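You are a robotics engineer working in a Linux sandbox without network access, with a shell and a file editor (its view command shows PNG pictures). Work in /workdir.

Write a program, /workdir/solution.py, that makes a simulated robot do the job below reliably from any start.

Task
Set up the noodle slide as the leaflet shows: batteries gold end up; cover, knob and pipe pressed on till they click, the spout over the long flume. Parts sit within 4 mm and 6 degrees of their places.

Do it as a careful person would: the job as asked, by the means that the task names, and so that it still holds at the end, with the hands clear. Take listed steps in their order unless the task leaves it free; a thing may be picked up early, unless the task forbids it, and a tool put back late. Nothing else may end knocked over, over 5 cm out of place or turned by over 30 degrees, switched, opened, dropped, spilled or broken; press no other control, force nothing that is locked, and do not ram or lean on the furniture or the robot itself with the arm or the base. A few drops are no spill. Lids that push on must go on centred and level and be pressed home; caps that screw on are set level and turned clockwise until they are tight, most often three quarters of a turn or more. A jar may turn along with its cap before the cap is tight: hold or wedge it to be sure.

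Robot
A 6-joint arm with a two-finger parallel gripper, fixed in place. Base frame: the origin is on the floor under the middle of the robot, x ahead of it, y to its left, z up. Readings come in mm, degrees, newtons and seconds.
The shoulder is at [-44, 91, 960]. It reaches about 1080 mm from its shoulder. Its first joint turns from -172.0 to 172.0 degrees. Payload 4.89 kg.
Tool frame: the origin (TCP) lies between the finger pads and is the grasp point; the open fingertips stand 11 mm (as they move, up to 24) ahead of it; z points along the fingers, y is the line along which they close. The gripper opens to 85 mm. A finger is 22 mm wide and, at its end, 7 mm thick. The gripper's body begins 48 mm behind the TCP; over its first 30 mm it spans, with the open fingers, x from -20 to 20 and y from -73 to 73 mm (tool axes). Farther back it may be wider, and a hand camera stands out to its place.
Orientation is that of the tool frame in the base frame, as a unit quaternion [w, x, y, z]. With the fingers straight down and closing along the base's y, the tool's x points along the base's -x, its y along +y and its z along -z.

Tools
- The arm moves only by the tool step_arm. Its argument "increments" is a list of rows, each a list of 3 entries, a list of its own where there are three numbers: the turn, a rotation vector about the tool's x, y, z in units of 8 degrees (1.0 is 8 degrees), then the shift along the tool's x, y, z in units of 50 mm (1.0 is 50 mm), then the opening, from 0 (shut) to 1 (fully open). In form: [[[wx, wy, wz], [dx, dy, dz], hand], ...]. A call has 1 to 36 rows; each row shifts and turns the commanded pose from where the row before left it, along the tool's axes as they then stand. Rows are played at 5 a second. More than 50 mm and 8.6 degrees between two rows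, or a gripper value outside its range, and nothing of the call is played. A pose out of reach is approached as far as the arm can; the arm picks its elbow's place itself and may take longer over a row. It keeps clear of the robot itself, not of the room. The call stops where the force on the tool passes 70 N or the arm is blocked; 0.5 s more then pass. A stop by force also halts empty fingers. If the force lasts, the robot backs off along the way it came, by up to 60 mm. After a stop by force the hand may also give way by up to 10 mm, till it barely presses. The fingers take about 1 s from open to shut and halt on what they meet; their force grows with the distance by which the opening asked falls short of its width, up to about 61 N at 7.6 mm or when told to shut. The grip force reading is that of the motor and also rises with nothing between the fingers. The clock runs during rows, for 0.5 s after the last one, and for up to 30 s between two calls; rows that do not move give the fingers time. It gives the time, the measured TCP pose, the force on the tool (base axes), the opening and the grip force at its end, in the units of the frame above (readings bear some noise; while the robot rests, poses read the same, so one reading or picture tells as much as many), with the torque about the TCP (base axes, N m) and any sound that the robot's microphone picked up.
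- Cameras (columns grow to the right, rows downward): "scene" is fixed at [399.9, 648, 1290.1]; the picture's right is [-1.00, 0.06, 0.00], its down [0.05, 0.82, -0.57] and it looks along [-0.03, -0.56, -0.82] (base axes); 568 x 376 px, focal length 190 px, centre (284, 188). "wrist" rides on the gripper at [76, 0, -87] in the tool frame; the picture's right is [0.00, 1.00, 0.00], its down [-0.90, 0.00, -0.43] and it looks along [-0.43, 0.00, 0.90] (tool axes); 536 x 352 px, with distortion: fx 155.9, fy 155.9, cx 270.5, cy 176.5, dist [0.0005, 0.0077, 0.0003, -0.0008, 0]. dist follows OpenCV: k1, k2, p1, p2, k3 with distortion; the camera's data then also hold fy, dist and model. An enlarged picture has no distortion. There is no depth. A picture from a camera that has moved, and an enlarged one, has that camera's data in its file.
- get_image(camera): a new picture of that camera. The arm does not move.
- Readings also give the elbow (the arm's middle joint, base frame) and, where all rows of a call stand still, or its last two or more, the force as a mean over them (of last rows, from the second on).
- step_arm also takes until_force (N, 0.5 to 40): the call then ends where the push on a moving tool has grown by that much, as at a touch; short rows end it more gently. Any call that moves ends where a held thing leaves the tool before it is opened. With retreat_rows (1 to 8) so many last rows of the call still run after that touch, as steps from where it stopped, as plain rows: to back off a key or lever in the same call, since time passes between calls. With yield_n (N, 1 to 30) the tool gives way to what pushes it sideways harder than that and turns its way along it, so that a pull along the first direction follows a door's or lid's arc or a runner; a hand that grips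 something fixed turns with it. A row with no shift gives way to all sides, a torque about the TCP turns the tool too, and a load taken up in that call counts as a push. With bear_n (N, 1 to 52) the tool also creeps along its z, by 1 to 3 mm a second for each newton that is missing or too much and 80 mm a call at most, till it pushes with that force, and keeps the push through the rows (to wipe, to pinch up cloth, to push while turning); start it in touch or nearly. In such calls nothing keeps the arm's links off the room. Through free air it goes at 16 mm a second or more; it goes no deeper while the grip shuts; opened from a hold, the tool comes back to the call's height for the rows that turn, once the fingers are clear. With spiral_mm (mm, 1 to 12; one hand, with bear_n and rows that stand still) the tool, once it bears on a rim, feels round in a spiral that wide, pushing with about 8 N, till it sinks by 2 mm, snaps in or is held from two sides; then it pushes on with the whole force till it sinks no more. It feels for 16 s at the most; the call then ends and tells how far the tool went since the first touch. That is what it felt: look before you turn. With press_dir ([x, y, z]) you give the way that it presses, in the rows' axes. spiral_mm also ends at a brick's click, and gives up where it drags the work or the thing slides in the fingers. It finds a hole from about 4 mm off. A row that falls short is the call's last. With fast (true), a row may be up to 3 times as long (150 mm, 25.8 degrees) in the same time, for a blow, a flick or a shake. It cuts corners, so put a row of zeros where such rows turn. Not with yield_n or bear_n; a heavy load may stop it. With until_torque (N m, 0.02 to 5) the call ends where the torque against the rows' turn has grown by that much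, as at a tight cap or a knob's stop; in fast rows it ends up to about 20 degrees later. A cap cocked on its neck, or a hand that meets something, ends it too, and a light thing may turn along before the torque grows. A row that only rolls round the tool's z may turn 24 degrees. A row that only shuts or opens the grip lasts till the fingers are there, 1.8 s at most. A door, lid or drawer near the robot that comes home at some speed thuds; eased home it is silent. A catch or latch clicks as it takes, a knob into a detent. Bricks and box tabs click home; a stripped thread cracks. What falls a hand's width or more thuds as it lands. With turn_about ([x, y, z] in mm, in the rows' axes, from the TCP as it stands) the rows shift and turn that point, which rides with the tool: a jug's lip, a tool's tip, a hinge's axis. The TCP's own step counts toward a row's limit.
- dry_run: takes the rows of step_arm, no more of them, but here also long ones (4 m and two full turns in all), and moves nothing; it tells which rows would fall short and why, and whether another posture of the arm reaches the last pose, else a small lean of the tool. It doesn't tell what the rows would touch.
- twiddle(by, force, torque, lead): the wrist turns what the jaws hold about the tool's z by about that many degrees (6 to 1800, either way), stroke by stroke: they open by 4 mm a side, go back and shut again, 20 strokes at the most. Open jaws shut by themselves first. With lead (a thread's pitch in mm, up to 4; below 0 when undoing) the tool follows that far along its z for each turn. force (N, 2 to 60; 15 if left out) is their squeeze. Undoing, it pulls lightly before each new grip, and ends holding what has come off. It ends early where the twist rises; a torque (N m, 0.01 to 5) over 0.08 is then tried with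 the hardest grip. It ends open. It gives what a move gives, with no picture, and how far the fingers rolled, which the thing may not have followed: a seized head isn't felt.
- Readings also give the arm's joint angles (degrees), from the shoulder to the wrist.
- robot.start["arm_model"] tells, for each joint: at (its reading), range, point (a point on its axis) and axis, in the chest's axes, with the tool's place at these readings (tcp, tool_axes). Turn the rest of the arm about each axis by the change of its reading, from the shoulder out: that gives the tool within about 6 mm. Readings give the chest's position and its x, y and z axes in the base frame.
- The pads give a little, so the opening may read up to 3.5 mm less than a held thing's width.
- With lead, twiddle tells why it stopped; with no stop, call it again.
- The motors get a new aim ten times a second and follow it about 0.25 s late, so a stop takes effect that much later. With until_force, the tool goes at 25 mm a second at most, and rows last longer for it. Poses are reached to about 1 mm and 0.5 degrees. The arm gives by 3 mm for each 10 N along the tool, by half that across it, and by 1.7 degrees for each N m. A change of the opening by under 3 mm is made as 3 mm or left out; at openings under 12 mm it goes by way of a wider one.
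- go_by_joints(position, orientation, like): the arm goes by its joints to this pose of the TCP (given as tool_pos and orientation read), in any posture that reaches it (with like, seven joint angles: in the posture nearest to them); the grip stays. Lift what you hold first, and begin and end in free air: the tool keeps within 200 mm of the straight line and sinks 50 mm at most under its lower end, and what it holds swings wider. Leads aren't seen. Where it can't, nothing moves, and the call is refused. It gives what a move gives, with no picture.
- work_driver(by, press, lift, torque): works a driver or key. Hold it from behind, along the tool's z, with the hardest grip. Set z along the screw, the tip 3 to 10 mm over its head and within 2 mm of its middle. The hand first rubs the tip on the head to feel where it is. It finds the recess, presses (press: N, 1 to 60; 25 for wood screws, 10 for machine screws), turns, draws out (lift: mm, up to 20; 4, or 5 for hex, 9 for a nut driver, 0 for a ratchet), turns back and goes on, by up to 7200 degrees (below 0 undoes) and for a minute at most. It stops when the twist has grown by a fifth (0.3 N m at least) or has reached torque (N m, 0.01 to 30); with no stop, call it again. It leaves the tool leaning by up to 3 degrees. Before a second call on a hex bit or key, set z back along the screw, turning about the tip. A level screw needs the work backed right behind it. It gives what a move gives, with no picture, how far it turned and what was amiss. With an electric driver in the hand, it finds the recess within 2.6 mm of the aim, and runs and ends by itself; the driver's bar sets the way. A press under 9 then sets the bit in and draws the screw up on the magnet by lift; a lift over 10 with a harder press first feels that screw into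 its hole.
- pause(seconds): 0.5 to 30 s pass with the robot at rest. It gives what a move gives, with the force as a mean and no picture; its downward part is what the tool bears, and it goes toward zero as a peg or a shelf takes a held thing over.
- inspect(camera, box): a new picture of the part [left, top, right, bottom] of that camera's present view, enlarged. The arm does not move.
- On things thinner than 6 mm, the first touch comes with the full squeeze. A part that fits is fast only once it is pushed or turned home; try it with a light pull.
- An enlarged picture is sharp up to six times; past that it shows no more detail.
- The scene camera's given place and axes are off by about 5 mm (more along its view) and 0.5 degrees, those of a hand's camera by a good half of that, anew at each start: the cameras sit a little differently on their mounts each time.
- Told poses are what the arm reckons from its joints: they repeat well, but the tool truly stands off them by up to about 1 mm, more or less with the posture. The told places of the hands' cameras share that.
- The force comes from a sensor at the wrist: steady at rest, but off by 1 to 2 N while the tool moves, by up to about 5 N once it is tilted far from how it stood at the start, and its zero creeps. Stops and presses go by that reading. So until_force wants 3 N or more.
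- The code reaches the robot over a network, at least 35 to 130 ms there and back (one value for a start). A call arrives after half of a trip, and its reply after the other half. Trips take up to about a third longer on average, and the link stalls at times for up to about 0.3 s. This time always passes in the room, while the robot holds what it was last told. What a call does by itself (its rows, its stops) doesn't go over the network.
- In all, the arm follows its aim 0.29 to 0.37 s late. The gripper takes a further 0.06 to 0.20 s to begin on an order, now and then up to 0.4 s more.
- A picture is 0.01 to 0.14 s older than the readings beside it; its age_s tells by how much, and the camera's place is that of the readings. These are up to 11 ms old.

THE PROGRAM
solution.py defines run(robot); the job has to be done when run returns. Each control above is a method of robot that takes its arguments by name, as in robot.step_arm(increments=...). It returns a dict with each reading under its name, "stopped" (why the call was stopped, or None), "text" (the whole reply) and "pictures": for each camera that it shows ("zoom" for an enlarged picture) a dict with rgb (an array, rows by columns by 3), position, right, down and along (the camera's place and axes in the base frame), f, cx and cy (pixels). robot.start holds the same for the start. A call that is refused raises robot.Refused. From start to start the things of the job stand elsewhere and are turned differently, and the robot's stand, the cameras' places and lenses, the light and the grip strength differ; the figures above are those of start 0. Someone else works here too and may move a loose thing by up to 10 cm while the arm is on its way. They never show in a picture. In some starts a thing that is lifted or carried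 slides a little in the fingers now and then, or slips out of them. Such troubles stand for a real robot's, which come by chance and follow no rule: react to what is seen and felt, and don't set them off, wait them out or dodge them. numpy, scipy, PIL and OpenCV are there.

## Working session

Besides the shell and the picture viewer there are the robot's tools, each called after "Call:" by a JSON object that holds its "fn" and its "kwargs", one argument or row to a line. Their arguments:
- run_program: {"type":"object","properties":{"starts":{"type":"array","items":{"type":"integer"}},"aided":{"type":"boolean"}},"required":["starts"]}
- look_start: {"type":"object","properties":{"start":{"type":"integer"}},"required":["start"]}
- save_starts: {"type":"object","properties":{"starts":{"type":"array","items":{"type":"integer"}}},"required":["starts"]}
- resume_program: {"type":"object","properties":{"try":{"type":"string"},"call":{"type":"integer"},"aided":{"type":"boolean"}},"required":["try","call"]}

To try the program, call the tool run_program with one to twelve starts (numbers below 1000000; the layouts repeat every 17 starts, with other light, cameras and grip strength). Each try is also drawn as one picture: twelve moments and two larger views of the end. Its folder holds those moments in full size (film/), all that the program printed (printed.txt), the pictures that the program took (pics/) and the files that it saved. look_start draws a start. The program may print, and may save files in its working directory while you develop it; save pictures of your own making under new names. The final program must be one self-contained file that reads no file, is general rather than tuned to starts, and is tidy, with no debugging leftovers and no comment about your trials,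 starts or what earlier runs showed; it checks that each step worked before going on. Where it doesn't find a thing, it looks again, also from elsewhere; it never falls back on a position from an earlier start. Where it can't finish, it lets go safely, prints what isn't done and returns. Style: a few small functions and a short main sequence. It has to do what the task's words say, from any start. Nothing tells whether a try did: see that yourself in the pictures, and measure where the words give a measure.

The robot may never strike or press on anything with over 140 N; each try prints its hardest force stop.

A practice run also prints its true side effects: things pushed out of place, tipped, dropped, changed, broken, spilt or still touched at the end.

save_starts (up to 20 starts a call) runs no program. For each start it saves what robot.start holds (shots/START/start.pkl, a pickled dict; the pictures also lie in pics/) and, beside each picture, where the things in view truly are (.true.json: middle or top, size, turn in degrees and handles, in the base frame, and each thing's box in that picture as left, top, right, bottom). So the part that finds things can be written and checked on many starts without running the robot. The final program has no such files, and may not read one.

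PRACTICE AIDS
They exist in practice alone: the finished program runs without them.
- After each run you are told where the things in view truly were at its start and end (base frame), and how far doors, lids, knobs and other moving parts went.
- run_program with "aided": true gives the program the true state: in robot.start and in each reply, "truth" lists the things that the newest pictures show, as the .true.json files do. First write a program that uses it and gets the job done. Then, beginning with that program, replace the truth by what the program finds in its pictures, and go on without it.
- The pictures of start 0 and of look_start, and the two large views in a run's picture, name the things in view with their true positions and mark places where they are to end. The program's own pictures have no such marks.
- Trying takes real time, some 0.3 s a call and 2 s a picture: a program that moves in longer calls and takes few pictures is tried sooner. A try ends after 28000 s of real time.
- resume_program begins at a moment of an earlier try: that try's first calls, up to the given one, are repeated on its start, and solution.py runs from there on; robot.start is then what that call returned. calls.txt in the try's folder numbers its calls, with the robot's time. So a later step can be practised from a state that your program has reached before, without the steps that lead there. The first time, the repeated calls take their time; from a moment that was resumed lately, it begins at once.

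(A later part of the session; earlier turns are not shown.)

```bash
cd /workdir; cat > dev/util.py <<'EOF'
import numpy as np, cv2, pickle
def sheet(ims, cols, name, size=(536,352)):
    ims=[cv2.resize(np.ascontiguousarray(i),size,interpolation=cv2.INTER_AREA) for i in ims]
    while len(ims)%cols: ims.append(ims[0]*0)
    cv2.imwrite(name,np.vstack([np.hstack(ims[i:i+cols]) for i in range(0,len(ims),cols)])[:,:,::-1])
EOF
python3 -c "
import sys; sys.path.insert(0,'dev')
from util import *
T,D=pickle.load(open('runs/006_start16/data.pkl','rb'))
g=[d for d in D if d['tag']=='gripper']; f=[d for d in D if d['tag']=='fingers']
sheet([g[i]['rgb'] for i in (0,1,3)]+[f[i]['rgb'] for i in (0,1,2)],3,'v.png')
print([(d['w'],d['f']) for d in g])
sheet([d['rgb'][::-1,::-1] for d in D if d['tag'] in ('short flume','long flume','spout pipe')],3,'v2.png')
"
```

```text
[(85.2, 566.4), (26.4, 564.7), (0.0, 566.0), (26.0, 564.4), (26.0, 565.7)]
```

View /workdir/v.png

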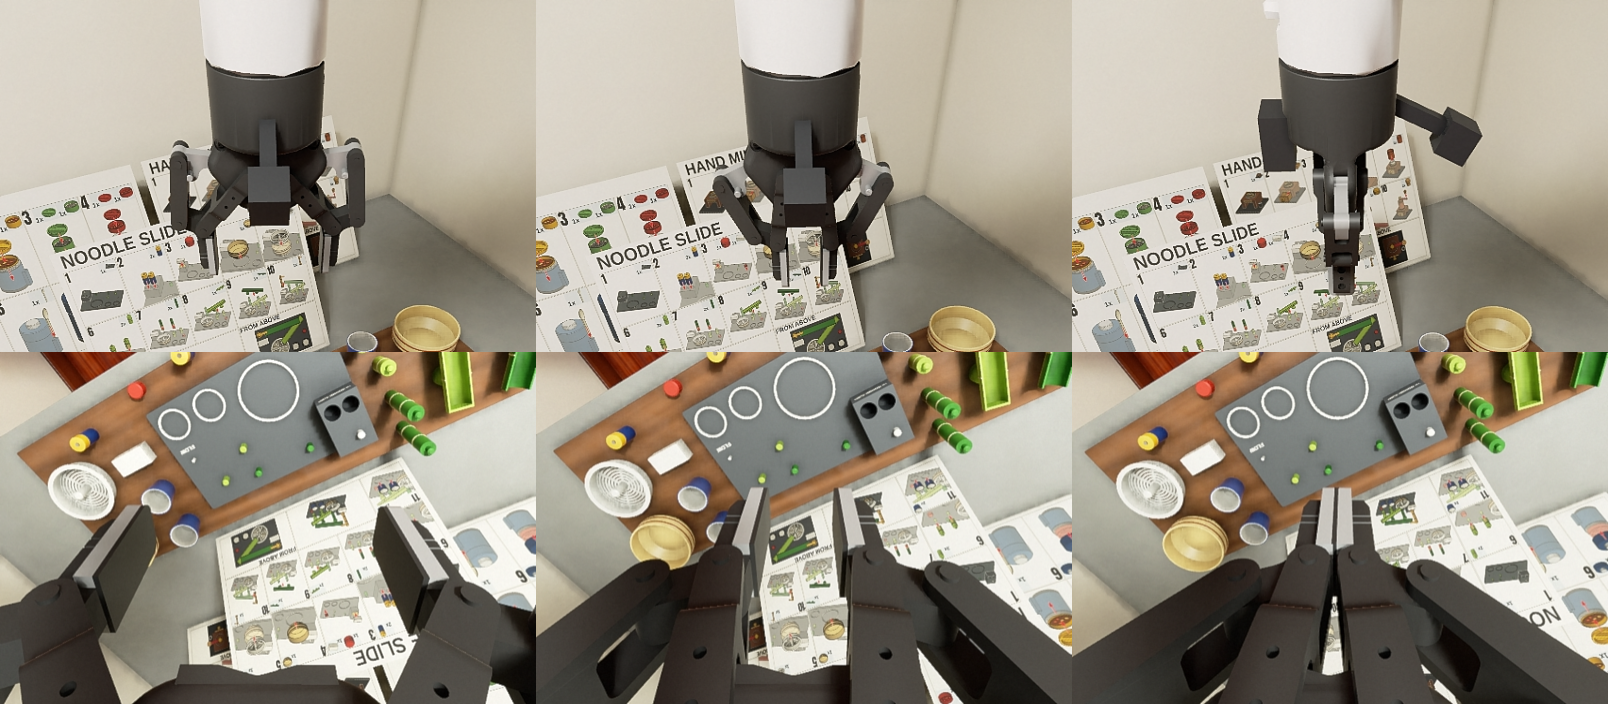

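View /workdir/v2.png

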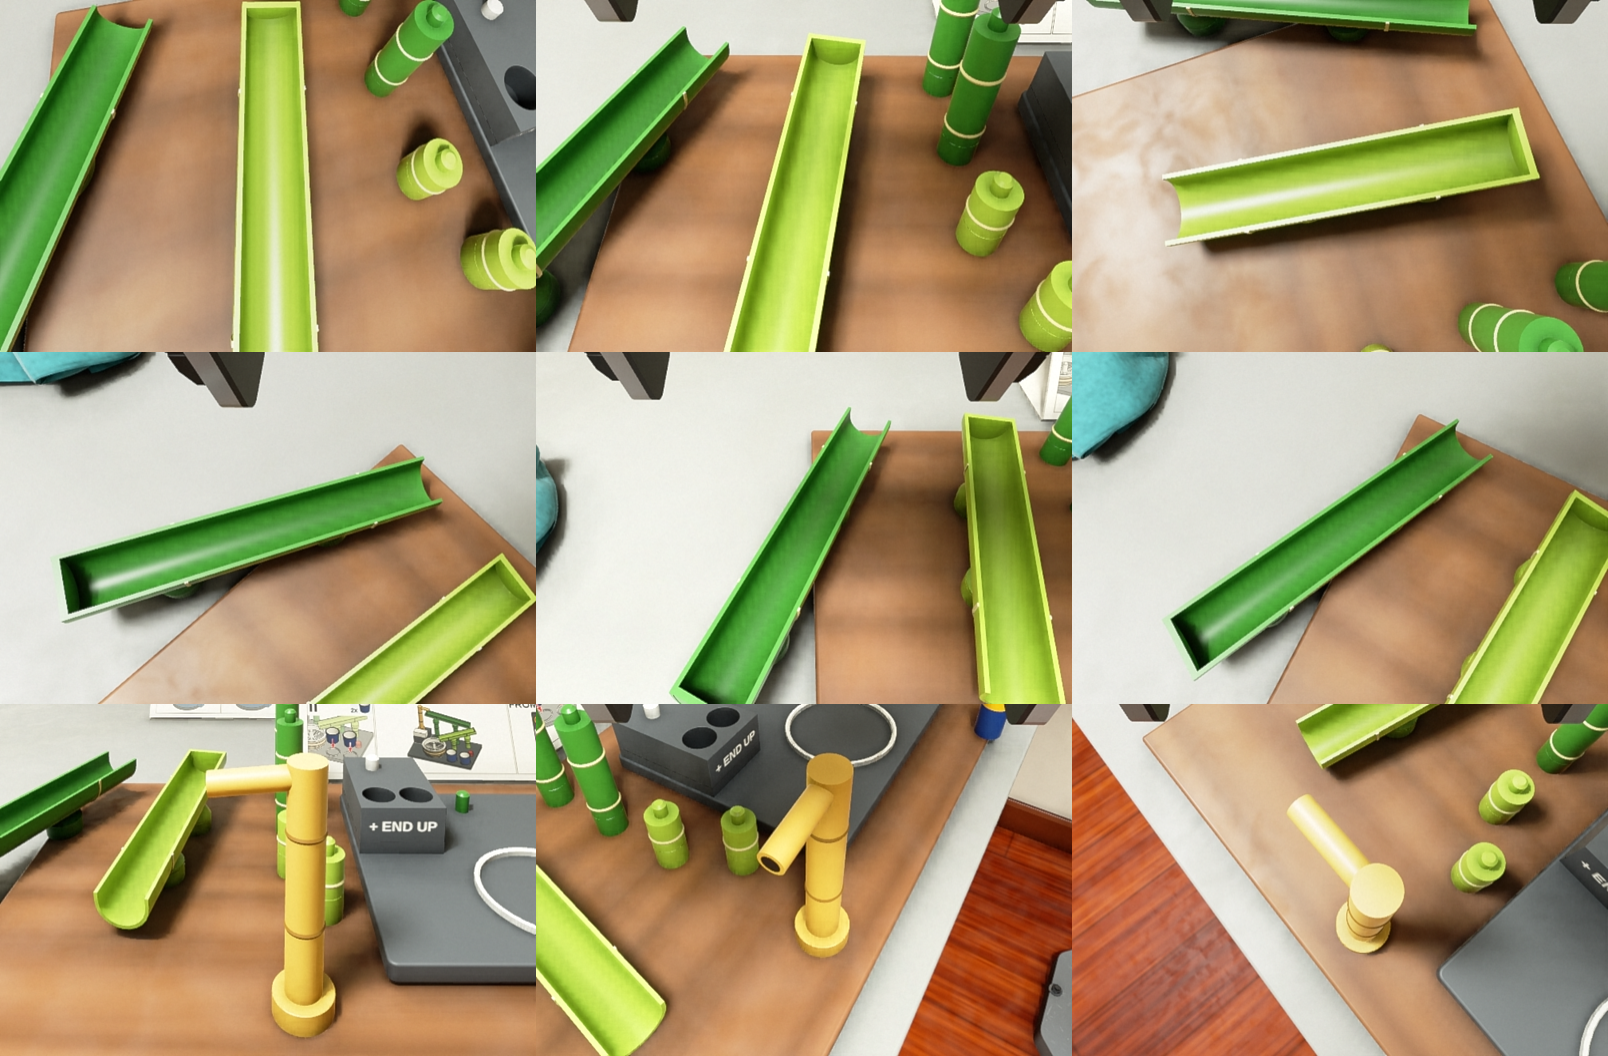

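```bash
cd /workdir; cat >> dev/util.py <<'EOF'
def proj(c, P):
    d = np.asarray(P, float) - c['position']
    z = d @ c['along']
    return np.stack([c['cx'] + c['f']*(d @ c['right'])/z, c['cy'] + c['f']*(d @ c['down'])/z], -1), z
def ortho(c, O, U, Vv, ur, vr, s, grid=10):
    u=np.arange(ur[0],ur[1],1/s); v=np.arange(vr[1],vr[0],-1/s)
    P=np.array(O,float)+u[None,:,None]*np.array(U,float)+v[:,None,None]*np.array(Vv,float)
    uv,_=proj(c,P); uv=(uv-.5).astype(np.float32)
    im=cv2.remap(c['rgb'],uv[...,0],uv[...,1],cv2.INTER_CUBIC); o=im.copy()
    for g in range(int(np.ceil(ur[0]/grid))*grid,int(ur[1]),grid):
        x=int((g-ur[0])*s); cv2.line(o,(x,0),(x,9999),(255,0,255) if g%50==0 else (0,255,255),1)
        if g%(2*grid)==0: cv2.putText(im,str(g),(x+1,10),0,.35,(255,0,0),1); cv2.putText(o,str(g),(x+1,10),0,.35,(255,0,0),1)
    for g in range(int(np.ceil(vr[0]/grid))*grid,int(vr[1]),grid):
        y=int((vr[1]-g)*s); cv2.line(o,(0,y),(9999,y),(255,0,255) if g%50==0 else (0,255,255),1)
        if g%(2*grid)==0: cv2.putText(im,str(g),(0,y-1),0,.35,(255,0,0),1); cv2.putText(o,str(g),(0,y-1),0,.35,(255,0,0),1)
    return cv2.addWeighted(im,.7,o,.3,0)
EOF
python3 -c "
import sys; sys.path.insert(0,'dev')
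from util import *
T,D=pickle.load(open('runs/006_start16/data.pkl','rb'))
b=[d for d in D if d['tag']=='base']
im=ortho(b[3],[631,256,756],[0,-1,0],[1,0,0],(-190,190),(-130,130),3)
g=[d for d in D if d['tag']=='gripper']
ims=[ortho(g[i],g[i]['p'],g[i]['R'][:,a],-g[i]['R'][:,2],(-100,100),(-40,220),2.3) for i,a in ((0,1),(1,1),(3,0))]
cv2.imwrite('v.png',im[:,:,::-1]); cv2.imwrite('v2.png',np.hstack(ims)[:,:,::-1])
"
```

```text
(no output)
```

View /workdir/v.png

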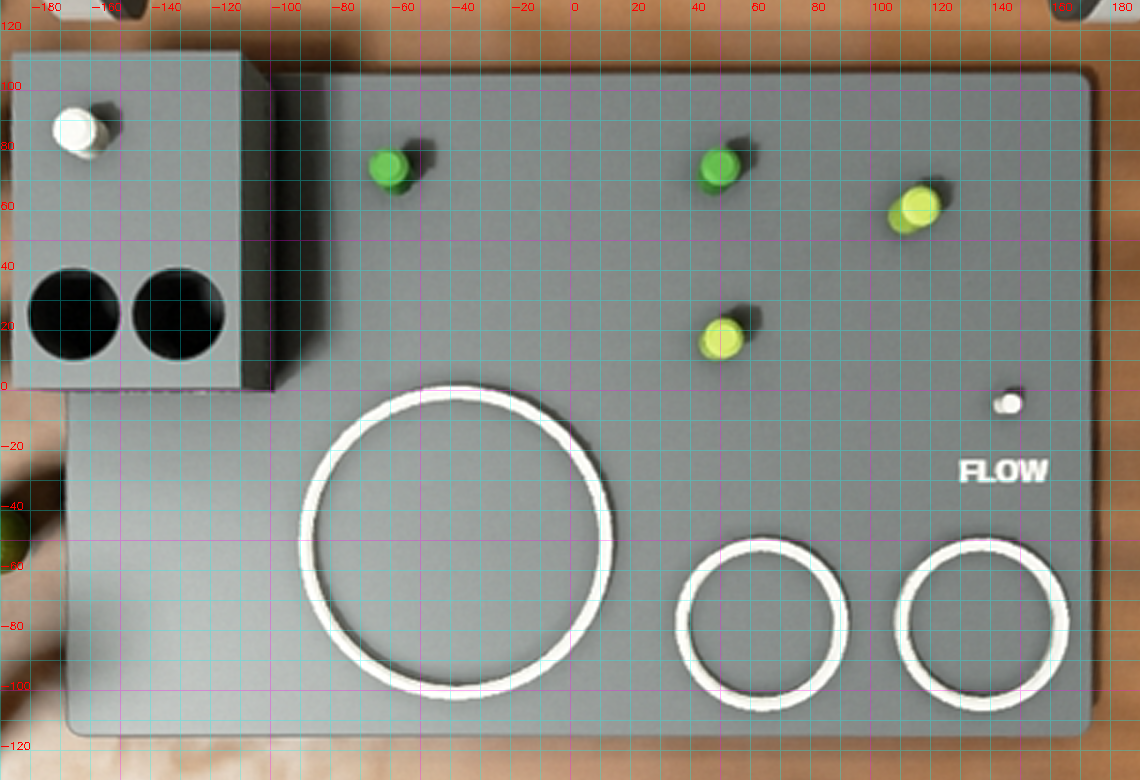

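View /workdir/v2.png

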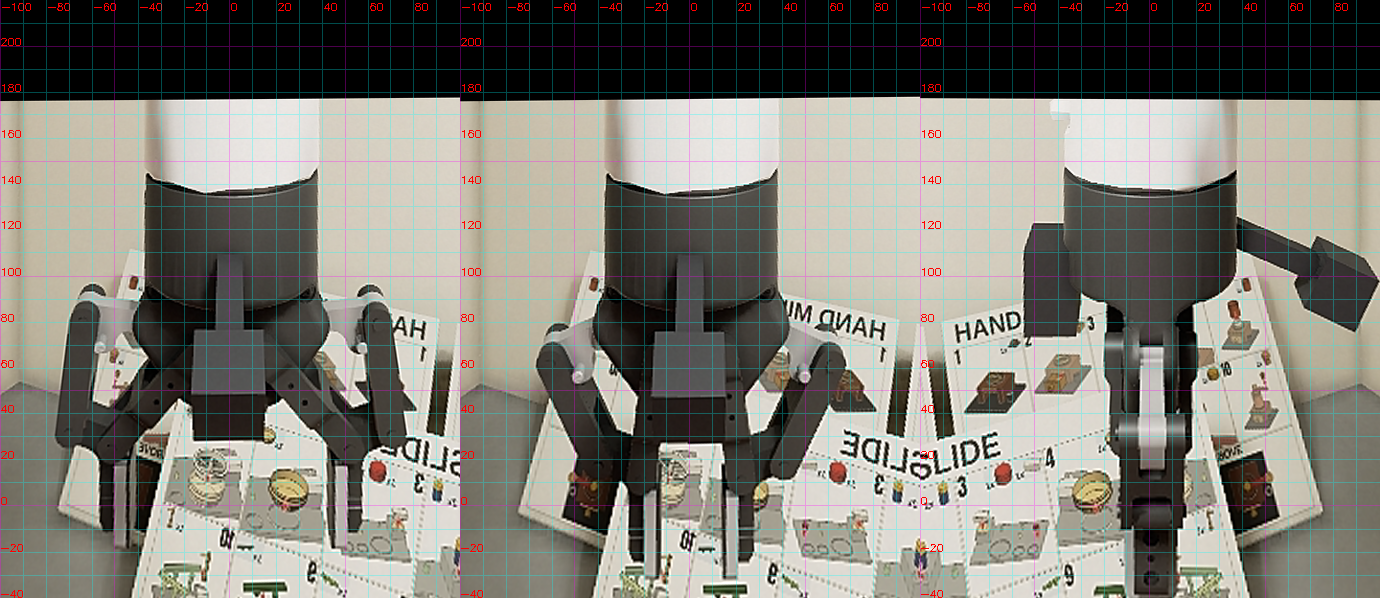

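```bash
cd /workdir; cat > dev/meas.py <<'EOF'
import sys; sys.path.insert(0,'/workdir/dev')
from util import *
from scipy.spatial.transform import Rotation as Rot
def rot(v): return Rot.from_rotvec(v,degrees=True).as_matrix()
def loft(rings, closed=True):
    rings=np.array(rings,float); m,n,_=rings.shape
    i,j=np.meshgrid(np.arange(m-1),np.arange(n),indexing='ij'); i=i.ravel(); j=j.ravel(); k=(j+1)%n
    F=np.r_[np.c_[i*n+j,i*n+k,(i+1)*n+k],np.c_[i*n+j,(i+1)*n+k,(i+1)*n+j]]
    return rings.reshape(-1,3),F
def lathe(prof, at=(0,0,0), R=np.eye(3), n=32):
    a=np.arange(n)*2*np.pi/n
    V,F=loft([np.c_[max(r,.01)*np.cos(a),max(r,.01)*np.sin(a),np.full(n,z)] for r,z in prof])
    return V@R.T+at,F
def prism(poly,z0,z1,at=(0,0,0),R=np.eye(3)):
    poly=np.array(poly,float); c=poly.mean(0); n=len(poly); core=c+(poly-c)*1e-3
    V,F=loft([np.c_[p,np.full(n,z)] for p,z in ((core,z0),(poly,z0),(poly,z1),(core,z1))])
    return V@R.T+at,F
def box(x0,x1,y0,y1,z0,z1,**k): return prism([(x0,y0),(x1,y0),(x1,y1),(x0,y1)],z0,z1,**k)
class Mesh:
    def __init__(s,pieces):
        o=np.cumsum([0]+[len(v) for v,f in pieces])
        s.V=np.vstack([v for v,f in pieces]); s.F=np.vstack([f+o[i] for i,(v,f) in enumerate(pieces)])
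        t=s.V[s.F]; N=np.cross(t[:,1]-t[:,0],t[:,2]-t[:,0]); s.N=N/np.maximum(np.linalg.norm(N,axis=1),1e-12)[:,None]
        E={}
        for i,f in enumerate(s.F):
            for a,b in ((f[0],f[1]),(f[1],f[2]),(f[2],f[0])): E.setdefault((min(a,b),max(a,b)),[]).append(i)
        s.E=np.array(list(E)); s.EF=np.array([(v[0],v[-1]) for v in E.values()])
        s.sharp=(s.EF[:,0]==s.EF[:,1])|((s.N[s.EF[:,0]]*s.N[s.EF[:,1]]).sum(1)<.8)
        k=np.linalg.norm(s.V[s.E[:,0]]-s.V[s.E[:,1]],axis=1)>.3
        s.E,s.EF,s.sharp=s.E[k],s.EF[k],s.sharp[k]
def cam(d,cal):
    R=np.array([d['right'],d['down'],d['along']]); u,_,v=np.linalg.svd(R); R=u@v
    return d['position']+cal[:3]@R, rot(cal[3:6])@R
def px(d,cal,P):
    p,R=cam(d,cal); q=(P-p)@R.T
    return q[...,:2]/q[...,2:]*d['f']+[d['cx']-.5,d['cy']-.5],q[...,2]
def contour(m,W,d,cal,gap=5):
    uv,z=px(d,cal,W); t=uv[m.F]
    cr=lambda a,b:a[...,0]*b[...,1]-a[...,1]*b[...,0]
    area=cr(t[:,1]-t[:,0],t[:,2]-t[:,0]); front=area<0
    f0,f1=front[m.EF[:,0]],front[m.EF[:,1]]
    e=m.E[(f0!=f1)|(m.sharp&(f0|f1))]
    L=np.linalg.norm(uv[e[:,1]]-uv[e[:,0]],axis=1); cum=np.cumsum(L); s=np.arange(gap/2,cum[-1],gap)
    i=np.searchsorted(cum,s); tt=1-(cum[i]-s)/L[i]; e=e[i]
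    P=W[e[:,0]]*(1-tt[:,None])+W[e[:,1]]*tt[:,None]; q,qz=px(d,cal,P)
    h,w=d['rgb'].shape[:2]; k=(q[:,0]>6)&(q[:,0]<w-6)&(q[:,1]>6)&(q[:,1]<h-6)
    e,tt,q,qz=e[k],tt[k],q[k],qz[k]
    k=area<-.05; t=t[k]; iz=1/z[m.F[k]]; A=area[k]
    b=[cr(t[None,:,(j+1)%3]-q[:,None],t[None,:,(j+2)%3]-q[:,None])/A for j in range(3)]
    inside=(b[0]>=0)&(b[1]>=0)&(b[2]>=0)
    dep=b[0]*iz[:,0]+b[1]*iz[:,1]+b[2]*iz[:,2]
    k=~(inside&(dep>1/(qz[:,None]-.7))).any(1)
    e,tt,q=e[k],tt[k],q[k]
    tg=uv[e[:,1]]-uv[e[:,0]]; tg/=np.linalg.norm(tg,axis=1)[:,None]
    return e,tt,q,np.c_[tg[:,1],-tg[:,0]]
def search(d,q,n,rng):
    if 'sm' not in d: d['sm']=cv2.GaussianBlur(d['rgb'].astype(np.float32),(0,0),.7)
    s=np.arange(-rng-1,rng+1.01,.5); prof=0
    for o in (-2,-1,0,1,2):
        p=(q[:,None]+n[:,None]*s[None,:,None]+o*np.c_[-n[:,1],n[:,0]][:,None]).astype(np.float32)
        prof=prof+cv2.remap(d['sm'],p[...,0],p[...,1],cv2.INTER_LINEAR)/5
    g=np.linalg.norm(prof[:,2:]-prof[:,:-2],axis=2); s=s[1:-1]
    pk=np.zeros_like(g); pk[:,1:-1]=g[:,1:-1]*((g[:,1:-1]>=g[:,2:])&(g[:,1:-1]>=g[:,:-2]))
    i=np.argmax(np.sqrt(pk)*np.exp(-.5*(s/(rng*.6))**2),1).clip(1,len(s)-2); r=np.arange(len(q))
    a,b,c=g[r,i-1],g[r,i],g[r,i+1]
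    off=s[i]+.25*np.clip((a-c)/np.minimum(a-2*b+c,-1e-6),-2,2)
    return off,np.clip((pk[r,i]-2)/10,0,1)
def fit(build,par,free,pose,views,cal,posefree,calfree=False,sched=(10,8,6,4,3,2,2),viewsig=.4,prior=3):
    par=dict(par); pose=np.array(pose,float); cal=np.array(cal,float); nv=len(views); vo=np.zeros((nv,6))
    def world(par,pose):
        V=np.vstack([v for v,f in build(par)]); return V@(rot([0,0,pose[5]])@rot([0,pose[4],0])@rot([pose[3],0,0])).T+pose[:3]
    for rng in sched:
        m=Mesh(build(par)); W=world(par,pose); obs=[]
        for d,o in zip(views,vo):
            e,t,q,n=contour(m,W,d,cal+o)
            if len(q)==0: obs.append(None); continue
            off,w=search(d,q,n,rng); obs.append((e,t[:,None],q+n*off[:,None],n,w))
        def res(W,cal,vo):
            return np.concatenate([((px(d,cal+o,W[b[0][:,0]]*(1-b[1])+W[b[0][:,1]]*b[1])[0]-b[2])*b[3]).sum(1) for d,o,b in zip(views,vo,obs) if b])
        w0=np.concatenate([b[4] for b in obs if b]); r=res(W,cal,vo); J=[];pr=[];cur=[]
        for k in free: J.append(res(world({**par,k:par[k]+.01},pose),cal,vo)); pr.append(prior); cur.append(0)
        for k in posefree: J.append(res(world(par,pose+np.eye(6)[k]*.01),cal,vo)); pr.append(10); cur.append(0)
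        if calfree:
            for k in range(6): J.append(res(W,cal+np.eye(6)[k]*.01,vo)); pr.append(5); cur.append(0)
        for i in range(nv):
            for k in range(3):
                v=vo.copy(); v[i,k]+=.01; J.append(res(W,cal,v)); pr.append(viewsig/8); cur.append(vo[i,k])
        J=(np.array(J).T-r[:,None])/.01; x=np.zeros(J.shape[1]); L=1/np.array(pr)**2
        for it in range(8):
            w=w0/(1+((r+J@x)/(.15*rng+.1))**2)
            x=-np.linalg.solve(J.T@(J*w[:,None])+np.diag(L),J.T@(w*r)+L*cur)
        i=0
        for k in free: par[k]+=x[i]; i+=1
        for k in posefree: pose[k]+=x[i]; i+=1
        if calfree: cal+=x[i:i+6]; i+=6
        vo[:,:3]+=x[i:].reshape(-1,3)
    print('med res',np.median(abs(r+J@x)[w0>.5]).round(2),'pose',pose.round(2),{k:round(float(par[k]),2) for k in free})
    m=Mesh(build(par)); W=world(par,pose); ims=[]
    for d,o in zip(views,vo):
        im=d['rgb'].copy()
        for p in contour(m,W,d,cal+o,3)[2]: im[int(round(p[1])),int(round(p[0]))]=(255,0,255)
        ims.append(im[::-1,::-1])
    return par,pose,cal,ims,vo
EOF
cat > dev/meas_base.py <<'EOF'
from meas import *
T,D=pickle.load(open('/workdir/runs/006_start16/data.pkl','rb'))
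B=[d for d in D if d['tag']=='base']
par=dict(t=14,hx0=-169,hx1=-101,hy0=5,hy1=108,hz=56,w1x=-151,w2x=-119,wy=28,wr=14,px=-150,py=80,pr=6.5,pz=68,
 ax=-60,ay=75,bx=46,by=75,cx=47,cy=20,dx=110,dy=61,gr=6,gz=30,gc=1.5,kx=140,ky=0,kr=3.5,kz=24,
 Rx=-40,Ry=-46,Ri=48,Ro=52.5,rz=17,c1x=62,c2x=135,c_y=-73,ci=24.5,co=29)
def build(p):
    peg=lambda x,y,r,z0,z,c: lathe([(r,z0),(r,z-c),(r-c,z),(0,z)],(x,y,0),n=24)
    ring=lambda x,y,i,o: lathe([(o,p['t']),(o,p['rz']),(i,p['rz']),(i,p['t'])],(x,y,0),n=48)
    return [box(-170,170,-110,110,0,p['t']),box(p['hx0'],p['hx1'],p['hy0'],p['hy1'],p['t'],p['hz']),
     lathe([(p['wr'],p['hz']),(0,p['hz'])],(p['w1x'],p['wy'],0)),lathe([(p['wr'],p['hz']),(0,p['hz'])],(p['w2x'],p['wy'],0)),
     peg(p['px'],p['py'],p['pr'],p['hz'],p['pz'],1),peg(p['kx'],p['ky'],p['kr'],p['t'],p['kz'],.7),
     *[peg(p[k+'x'],p[k+'y'],p['gr'],p['t'],p['gz'],p['gc']) for k in 'abcd'],
     ring(p['Rx'],p['Ry'],p['Ri'],p['Ro']),ring(p['c1x'],p['c_y'],p['ci'],p['co']),ring(p['c2x'],p['c_y'],p['ci'],p['co'])]
pose=[631,256,742,0,0,-90]; cal=np.zeros(6)
par,pose,cal,ims,vo=fit(build,par,[],pose,B[:8],cal,[0,1,2,5],True,sched=(10,8,6,4))
par,pose,cal,ims,vo=fit(build,par,list(par),pose,B[:8],cal,[0,1,5,2],True,sched=(6,5,4,3))
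par,pose,cal,ims,vo=fit(build,par,list(par),pose,B,cal,[0,1,5,2],True,sched=(8,6,4,3,2,2,2))
print(cal.round(2)); print(vo[:,:3].round(1).T)
np.save('/workdir/dev/cal16.npy',cal)
sheet([ims[i] for i in (6,8,9,11,16,18)],3,'/workdir/v.png')
EOF
cd dev; time python3 meas_base.py
```

```text
med res 0.7 pose [631.39 257.46 745.7    0.     0.   -89.78] {}
med res 0.26 pose [631.25 256.51 744.97   0.     0.   -89.42] {'t': 14.56, 'hx0': -169.25, 'hx1': -100.87, 'hy0': 4.38, 'hy1': 104.82, 'hz': 54.46, 'w1x': -150.62, 'w2x': -119.42, 'wy': 26.42, 'wr': 13.64, 'px': -146.22, 'py': 78.91, 'pr': 6.19, 'pz': 65.5, 'ax': -60.44, 'ay': 75.82, 'bx': 45.18, 'by': 75.81, 'cx': 46.09, 'cy': 21.01, 'dx': 108.9, 'dy': 62.9, 'gr': 5.89, 'gz': 30.47, 'gc': -0.05, 'kx': 140.71, 'ky': 0.25, 'kr': 3.08, 'kz': 23.16, 'Rx': -40.54, 'Ry': -44.97, 'Ri': 47.33, 'Ro': 51.42, 'rz': 17.97, 'c1x': 60.11, 'c2x': 132.57, 'c_y': -72.21, 'ci': 24.27, 'co': 28.25}
med res 0.31 pose [631.4  256.8  745.92   0.     0.   -89.59] {'t': 13.49, 'hx0': -168.1, 'hx1': -100.14, 'hy0': 4.15, 'hy1': 104.21, 'hz': 53.73, 'w1x': -149.65, 'w2x': -118.57, 'wy': 26.07, 'wr': 13.76, 'px': -145.09, 'py': 78.3, 'pr': 6.09, 'pz': 64.98, 'ax': -59.82, 'ay': 75.3, 'bx': 45.1, 'by': 75.16, 'cx': 46.1, 'cy': 20.68, 'dx': 108.63, 'dy': 62.35, 'gr': 5.94, 'gz': 29.7, 'gc': -0.06, 'kx': 140.31, 'ky': -0.03, 'kr': 3.02, 'kz': 22.56, 'Rx': -40.07, 'Ry': -44.99, 'Ri': 47.17, 'Ro': 51.23, 'rz': 17.36, 'c1x': 60.11, 'c2x': 132.28, 'c_y': -72.15, 'ci': 24.18, 'co': 28.13}
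[ 2.71  4.32  0.32  0.15 -0.11  0.31]
[[-0.1  0.1  0.1  0.  -0.  -0.  -0.   0.   0.2 -0.   0.1  0.  -0.1 -0.1
  -0.1  0.1  0.  -0.1  0.  -0.2]
 [-0.1  0.   0.   0.  -0.  -0.   0.1  0.  -0.   0.1  0.   0.1  0.   0.1
  -0.1  0.  -0.1  0.1 -0.1 -0. ]
 [-0.1 -0.  -0.  -0.  -0.  -0.   0.   0.   0.   0.   0.  -0.   0.  -0.
   0.   0.   0.  -0.  -0.   0. ]]
real	0m22.953s
user	0m23.677s
sys	0m1.298s
```

View /workdir/v.png

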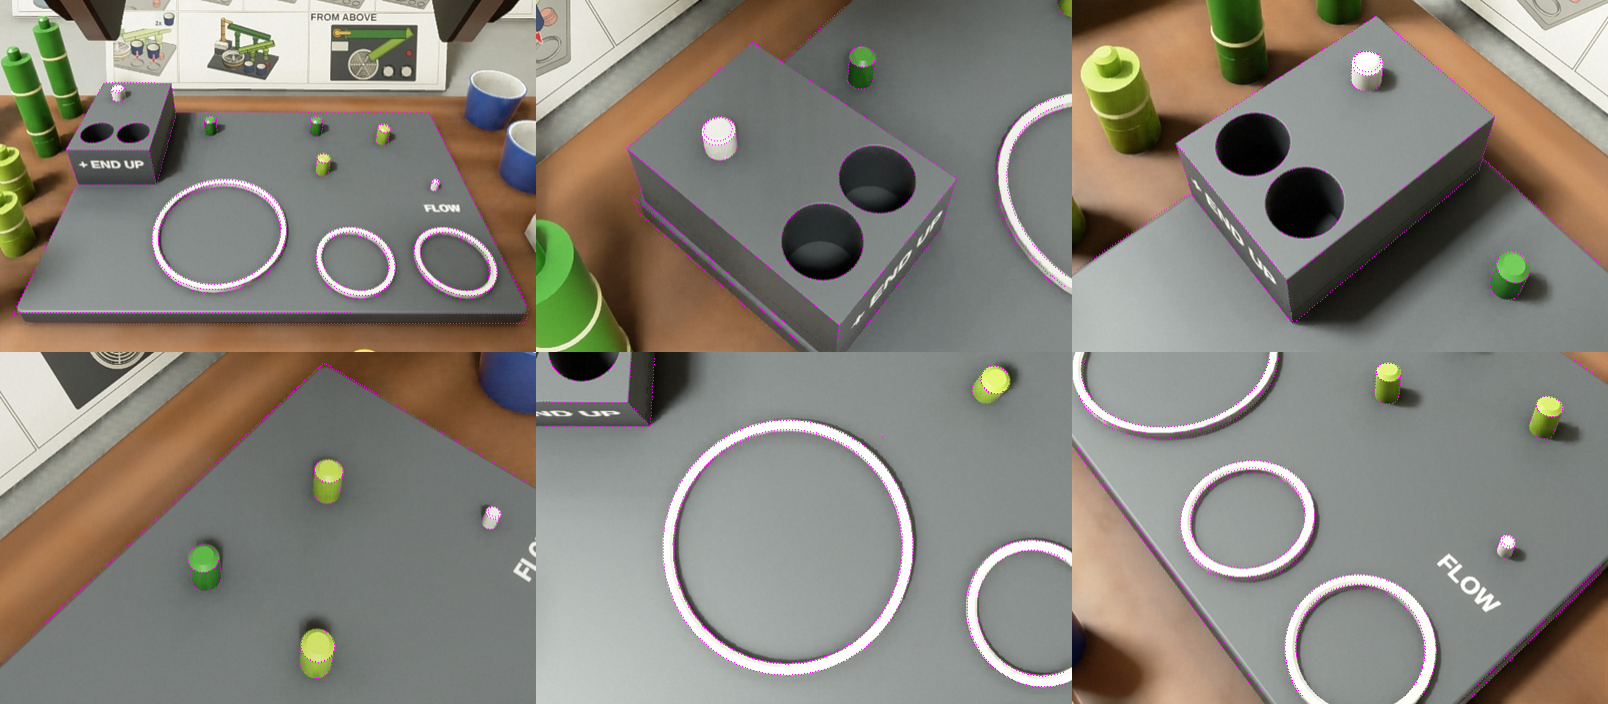

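```bash
cd /workdir/dev; cat > meas_parts.py <<'EOF'
from meas import *
T,D=pickle.load(open('/workdir/runs/006_start16/data.pkl','rb'))
cal=np.load('cal16.npy')
def cylx(r,L): return [(0,0),(r,0),(r,L),(0,L)]
M={
'pump battery':(dict(g=33,top=48.5,nr=3.5),lambda p:[lathe([(0,0),(13,0),(13,p['g'])]),lathe([(13,p['g']),(13,p['top']),(0,p['top'])]),lathe([(p['nr'],p['top']),(p['nr'],50),(0,50)])]),
'flow knob':(dict(r=12.7,c=2),lambda p:[lathe([(0,0),(p['r'],0),(p['r'],18-p['c']),(p['r']-p['c'],18),(0,18)])]),
'battery cover':(dict(a=33,b=18),lambda p:[box(-p['a'],p['a'],-p['b'],p['b'],0,26)]),
'dipping cup':(dict(rb=22.5,rt=28,ri=25),lambda p:[lathe([(0,0),(p['rb'],0),(p['rt'],46),(p['ri'],46),(p['rb']-3,4),(0,4)],n=48)]),
'noodle basin':(dict(rf=45,zf=6,zs=20,rs=59,ri=56,r2=55,z2=21,r3=41,z3=6),lambda p:[lathe([(0,0),(p['rf'],0),(p['rf'],p['zf']),(p['rs'],p['zs']),(60,48),(p['ri'],48),(p['r2'],p['z2']),(p['r3'],p['z3']),(0,p['z3'])],n=48)]),
'noodle strainer':(dict(rb=54,h=24,zl=21,ri=51,pr=7,ro=61),lambda p:[lathe([(0,0),(p['rb'],0),(p['rb'],p['zl']),(p['ro'],p['zl']),(p['ro'],p['h']),(p['ri'],p['h']),(p['ri'],3),(p['pr'],3),(p['pr'],35),(p['pr']-1,36),(0,36)],n=48)]),
'short pillar':(dict(r=12,h=48,pr=5,band=30),lambda p:[lathe([(0,0),(p['r'],0),(p['r'],p['h']),(p['pr'],p['h']),(p['pr'],57),(p['pr']-2,59),(0,59)])]),
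'tall pillar':(dict(r=12,h=105,pr=5),lambda p:[lathe([(0,0),(p['r'],0),(p['r'],p['h']),(p['pr'],p['h']),(p['pr'],114),(p['pr']-2,116),(0,116)])]),
}
out=[]
for n,(par,b) in M.items():
    t=[t for t in T if t['name']==n][0]; V=[d for d in D if d['tag']==n]
    pose=[t['centre'][0]+.3,t['centre'][1]+.5,743.5,0,0,t['yaw']]; pf=[0,1,2]+([5] if 'cover' in n else [])
    print(n,t['centre'])
    par,pose,_,ims,vo=fit(b,par,list(par),pose,V,cal,pf,sched=(10,8,8,6,4,3,2,2))
    out+=ims[:1] if n not in ('noodle basin','noodle strainer') else ims[:2]
d=[d for d in D if d['tag']=='spout pipe'][0]
p,R=cam(d,cal); d2=dict(d,position=p,right=R[0],down=R[1],along=R[2])
out.append(ortho(d2,[504.3,495.5,743.5],[0,1,0],[0,0,1],(-120,134),(-7,160),2.11))
sheet(out,3,'/workdir/v.png')
EOF
python3 meas_parts.py
```

```text
pump battery [470.0, 206.0, 767.0]
med res 0.28 pose [470.75 206.74 744.13   0.     0.   -15.  ] {'g': 33.17, 'top': 47.54, 'nr': 2.95}
flow knob [481.0, 98.0, 751.0]
med res 0.29 pose [481.43  98.74 743.68   0.     0.   118.  ] {'r': 13.11, 'c': 2.05}
battery cover [580.0, 16.0, 755.0]
med res 0.24 pose [581.05  16.44 742.68   0.     0.   -89.6 ] {'a': 33.02, 'b': 18.08}
dipping cup [752.0, 19.0, 765.0]
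med res 0.12 pose [753.16  19.45 743.32   0.     0.   -90.  ] {'rb': 23.05, 'rt': 26.69, 'ri': 26.69}
noodle basin [725.0, -108.0, 766.0]
med res 0.25 pose [ 726.01 -107.5   743.65    0.      0.    -90.  ] {'rf': 45.11, 'zf': 5.37, 'zs': 19.68, 'rs': 60.25, 'ri': 57.07, 'r2': 57.15, 'z2': 20.88, 'r3': 42.11, 'z3': 5.82}
noodle strainer [588.0, -112.0, 760.0]
med res 0.23 pose [ 588.98 -111.58  740.04    0.      0.    -90.  ] {'rb': 53.65, 'h': 28.25, 'zl': 25.28, 'ri': 52.55, 'pr': 7.99, 'ro': 61.34}
short pillar [633.0, 478.0, 771.0]
med res 0.3 pose [634.08 478.72 743.78   0.     0.   -90.  ] {'r': 12.1, 'h': 47.91, 'pr': 5.03, 'band': 30.0}
tall pillar [757.0, 479.0, 800.0]
med res 0.42 pose [758.11 479.79 743.72   0.     0.   -90.  ] {'r': 12.03, 'h': 104.98, 'pr': 4.97}
```

View /workdir/v.png

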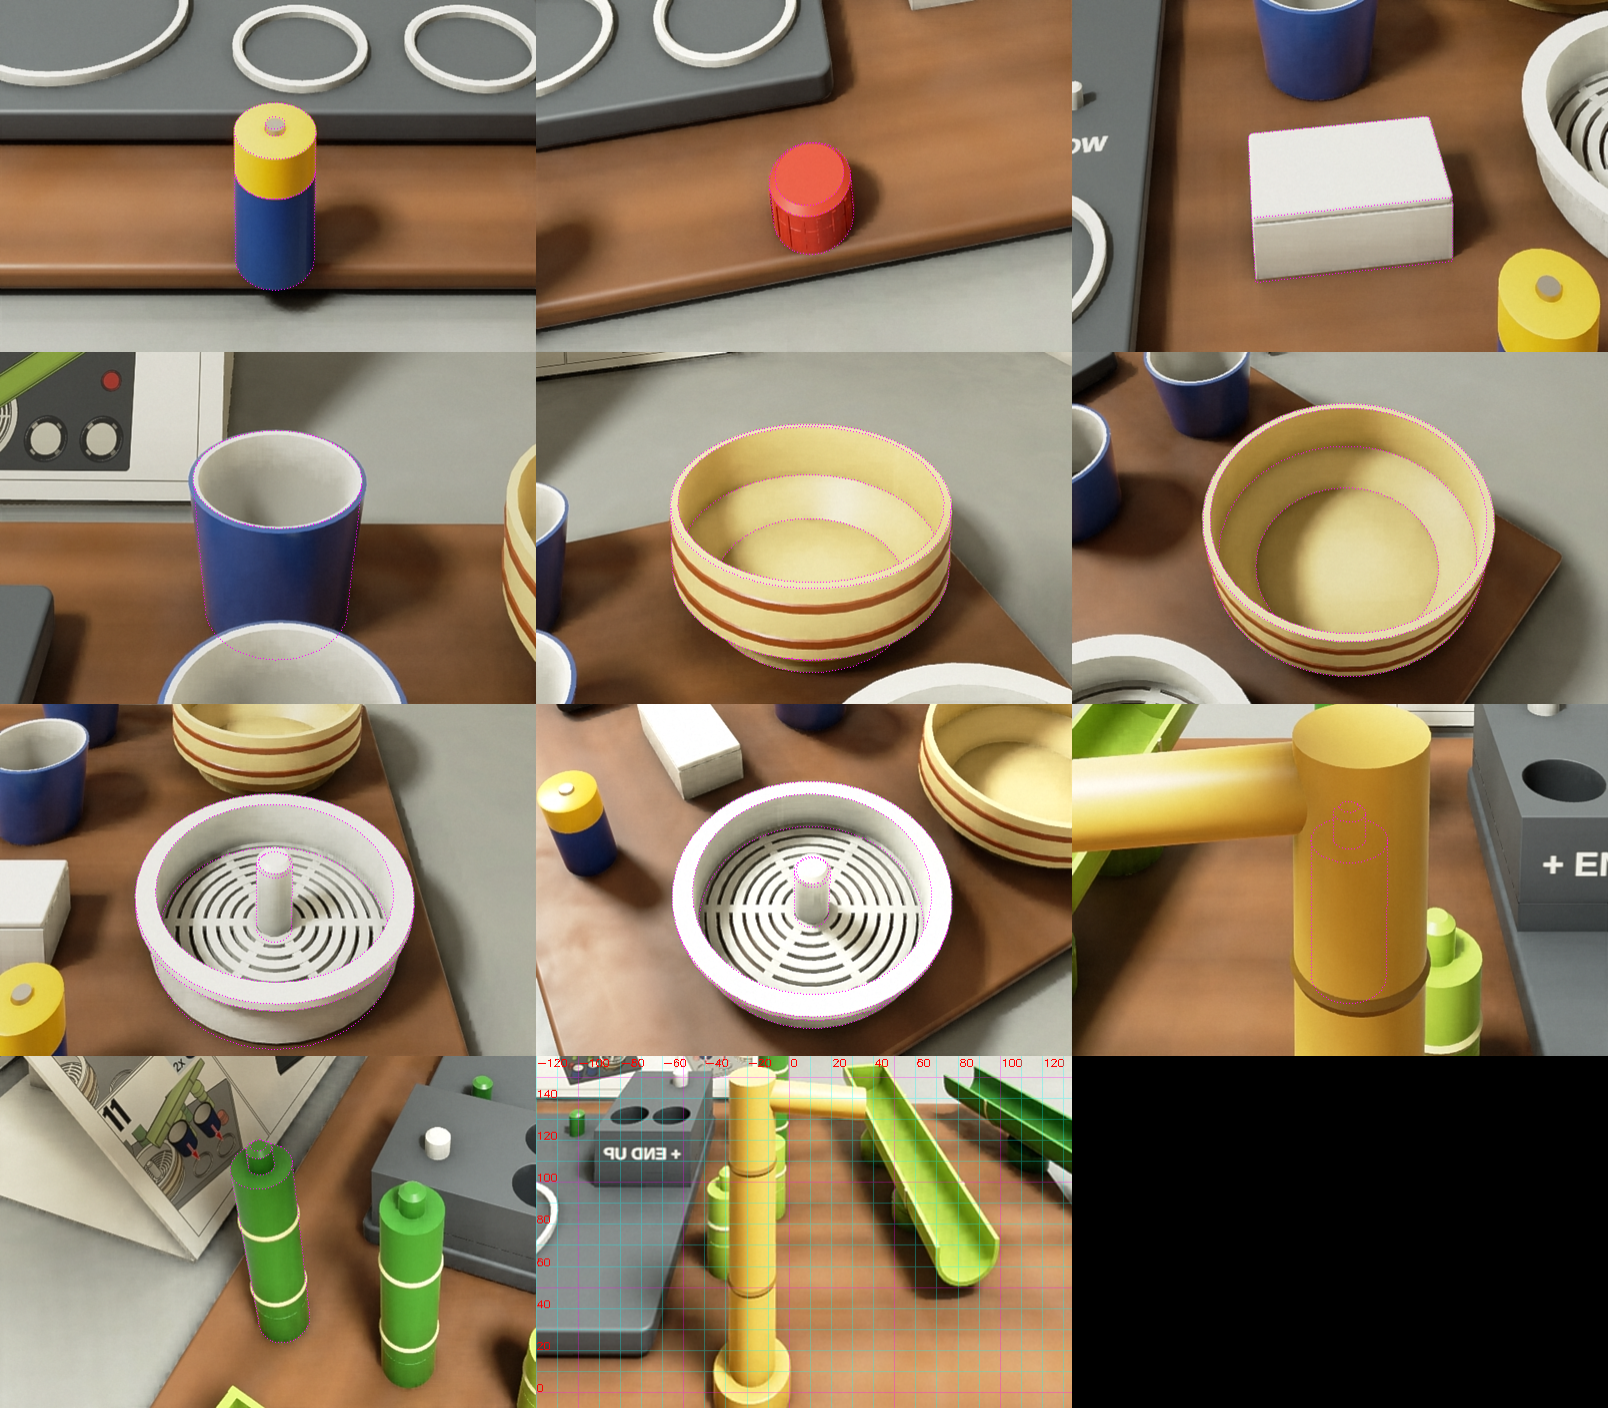

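```bash
cd /workdir/dev; cat > meas_parts2.py <<'EOF'
from meas import *
T,D=pickle.load(open('/workdir/runs/006_start16/data.pkl','rb'))
cal=np.load('cal16.npy')
def load(path):
    import json,glob
    out=[]
    for f in sorted(glob.glob(path+'/pics/*zoom.json')):
        d={k:np.array(v) for k,v in json.load(open(f)).items()}; d['rgb']=cv2.imread(f[:-4]+'png')[:,:,::-1].copy(); out.append(d)
    return out
old=load('/workdir/runs/005_start16')[-11:]
def flume(span):
  def b(p):
    R=rot([0,p['sl'],0]); at=np.array([0,0,p['h']]); a=np.linspace(0,np.pi,13)
    o=np.c_[-p['ro']*np.cos(a),-p['ro']*np.sin(a)]; i=o[::-1]*p['ri']/p['ro']
    sec=lambda s,x:np.c_[np.full(len(s),x),s]
    V,F=loft([sec(np.r_[o,o[::-1]*[1,0]*.999],p['x0']-.01)*[1,.001,0],sec(np.r_[o,o[::-1]*[1,0]*.999],p['x0']),sec(np.r_[o,i],p['x1']),sec(np.r_[o,i],p['x1'])*[1,1,1]][1:3])
    rings=[sec(np.r_[o,i]*.001,p['x0']),sec(np.r_[o,i*.001],p['x0']),sec(np.r_[o,i*.001],p['x0']+p['w']),sec(np.r_[o,i],p['x0']+p['w']),sec(np.r_[o,i],p['x1']),sec(np.r_[o*.92,o[::-1]*.92],p['x1'])]
    V,F=loft(rings)
    feet=[lathe([(0,0),(p['fr'],0),(p['fr'],p['fh']),(p['fr2'],p['fh2']),(p['fr2'],p['h']-17-s*span/2*np.tan(np.radians(p['sl'])))],(s*span/2,0,0),n=24) for s in (-1,1)]
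    return [(V@R.T+at,F)]+feet
  return b
M={
'short flume':(dict(sl=6,h=46,ro=19,ri=16,x0=-80,x1=118,w=3,fr=14,fh=14,fr2=9,fh2=20),flume(75),[-20,0,0],8),
'long flume':(dict(sl=6,h=47,ro=19,ri=16,x0=-107,x1=133,w=3,fr=14,fh=14,fr2=9,fh2=20),flume(105),[-13,0,-6],9),
'spout pipe':(dict(fr=18,fh=14,r=11,sz=141,sl=6,sr=7,L=53),lambda p:[lathe([(0,0),(p['fr'],0),(p['fr'],p['fh']),(p['r'],p['fh']),(p['r'],150),(0,150)]),lathe([(p['sr'],10),(p['sr'],p['L']),(0,p['L'])],(0,0,p['sz']),rot([0,90+p['sl'],0]),n=24)],[-17.5,0,0],10),
'noodle strainer':(dict(rb=52,rb2=55,h=24,zl=21,ri=52.5,ri2=50,pr=8,ro=61,zf=3),lambda p:[lathe([(0,0),(p['rb'],0),(p['rb2'],p['zl']),(p['ro'],p['zl']),(p['ro'],p['h']),(p['ri'],p['h']),(p['ri2'],p['zf']),(p['pr'],p['zf']),(p['pr'],34),(p['pr']-2,36),(0,36)],n=48)],[0,0,0],4),
}
out=[]
for n,(par,b,o,k) in M.items():
    t=[t for t in T if t['name']==n][0]; V=[d for d in D if d['tag']==n]+[old[k]]
    c=np.array([t['centre'][0]+.8,t['centre'][1]+.5,743.7])+rot([0,0,t['yaw']])@o
    pose=[*c,0,-t['tilt'],t['yaw']]; pf=[0,1]+([5] if 'str' not in n else [])+([2,3,4] if 'long' in n else [])
    print(n,t['centre'])
    if 'flume' in n:
        par,pose,_,ims,vo=fit(b,par,['x0','x1'] if 'long' in n else ['x0','x1','h','sl'],pose,V,cal,pf,sched=(16,14,12,10,8,8,6),prior=10)
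    par,pose,_,ims,vo=fit(b,par,list(par),pose,V,cal,pf,sched=(8,8,6,6,4,3,2,2))
    out+=[ims[-1],ims[1],ims[0]] if 'flume' in n else [ims[-1]]
sheet(out,3,'/workdir/v.png')
EOF
python3 meas_parts2.py
```

```text
short flume [650.0, 575.0, 770.0]
med res 1.64 pose [665.07 572.45 743.7    0.     0.   170.77] {'x0': -83.49, 'x1': 112.57, 'h': 46.76, 'sl': 5.0}
med res 0.16 pose [664.38 572.54 743.7    0.     0.   169.61] {'sl': 6.08, 'h': 47.81, 'ro': 17.75, 'ri': 17.88, 'x0': -83.76, 'x1': 112.68, 'w': 3.96, 'fr': 14.51, 'fh': 13.49, 'fr2': 13.01, 'fh2': 18.97}
long flume [654.0, 700.0, 769.0]
med res 0.42 pose [642.52 709.28 740.78   4.13  -6.54 -25.41] {'x0': -100.19, 'x1': 136.49}
med res 0.11 pose [641.62 708.62 744.77   3.    -9.27 -25.45] {'sl': 8.64, 'h': 42.84, 'ro': 19.08, 'ri': 16.41, 'x0': -98.99, 'x1': 138.65, 'w': 3.92, 'fr': 13.6, 'fh': 7.0, 'fr2': 10.38, 'fh2': 16.3}
spout pipe [504.0, 495.0, 817.0]
med res 0.3 pose [504.94 477.65 743.7    0.     0.    90.48] {'fr': 18.17, 'fh': 12.1, 'r': 11.07, 'sz': 141.9, 'sl': 5.02, 'sr': 7.01, 'L': 53.52}
noodle strainer [588.0, -112.0, 760.0]
med res 0.18 pose [ 588.92 -111.54  743.7     0.      0.    -90.  ] {'rb': 48.39, 'rb2': 55.0, 'h': 24.55, 'zl': 21.58, 'ri': 52.56, 'ri2': 48.76, 'pr': 8.09, 'ro': 61.37, 'zf': 2.33}
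```

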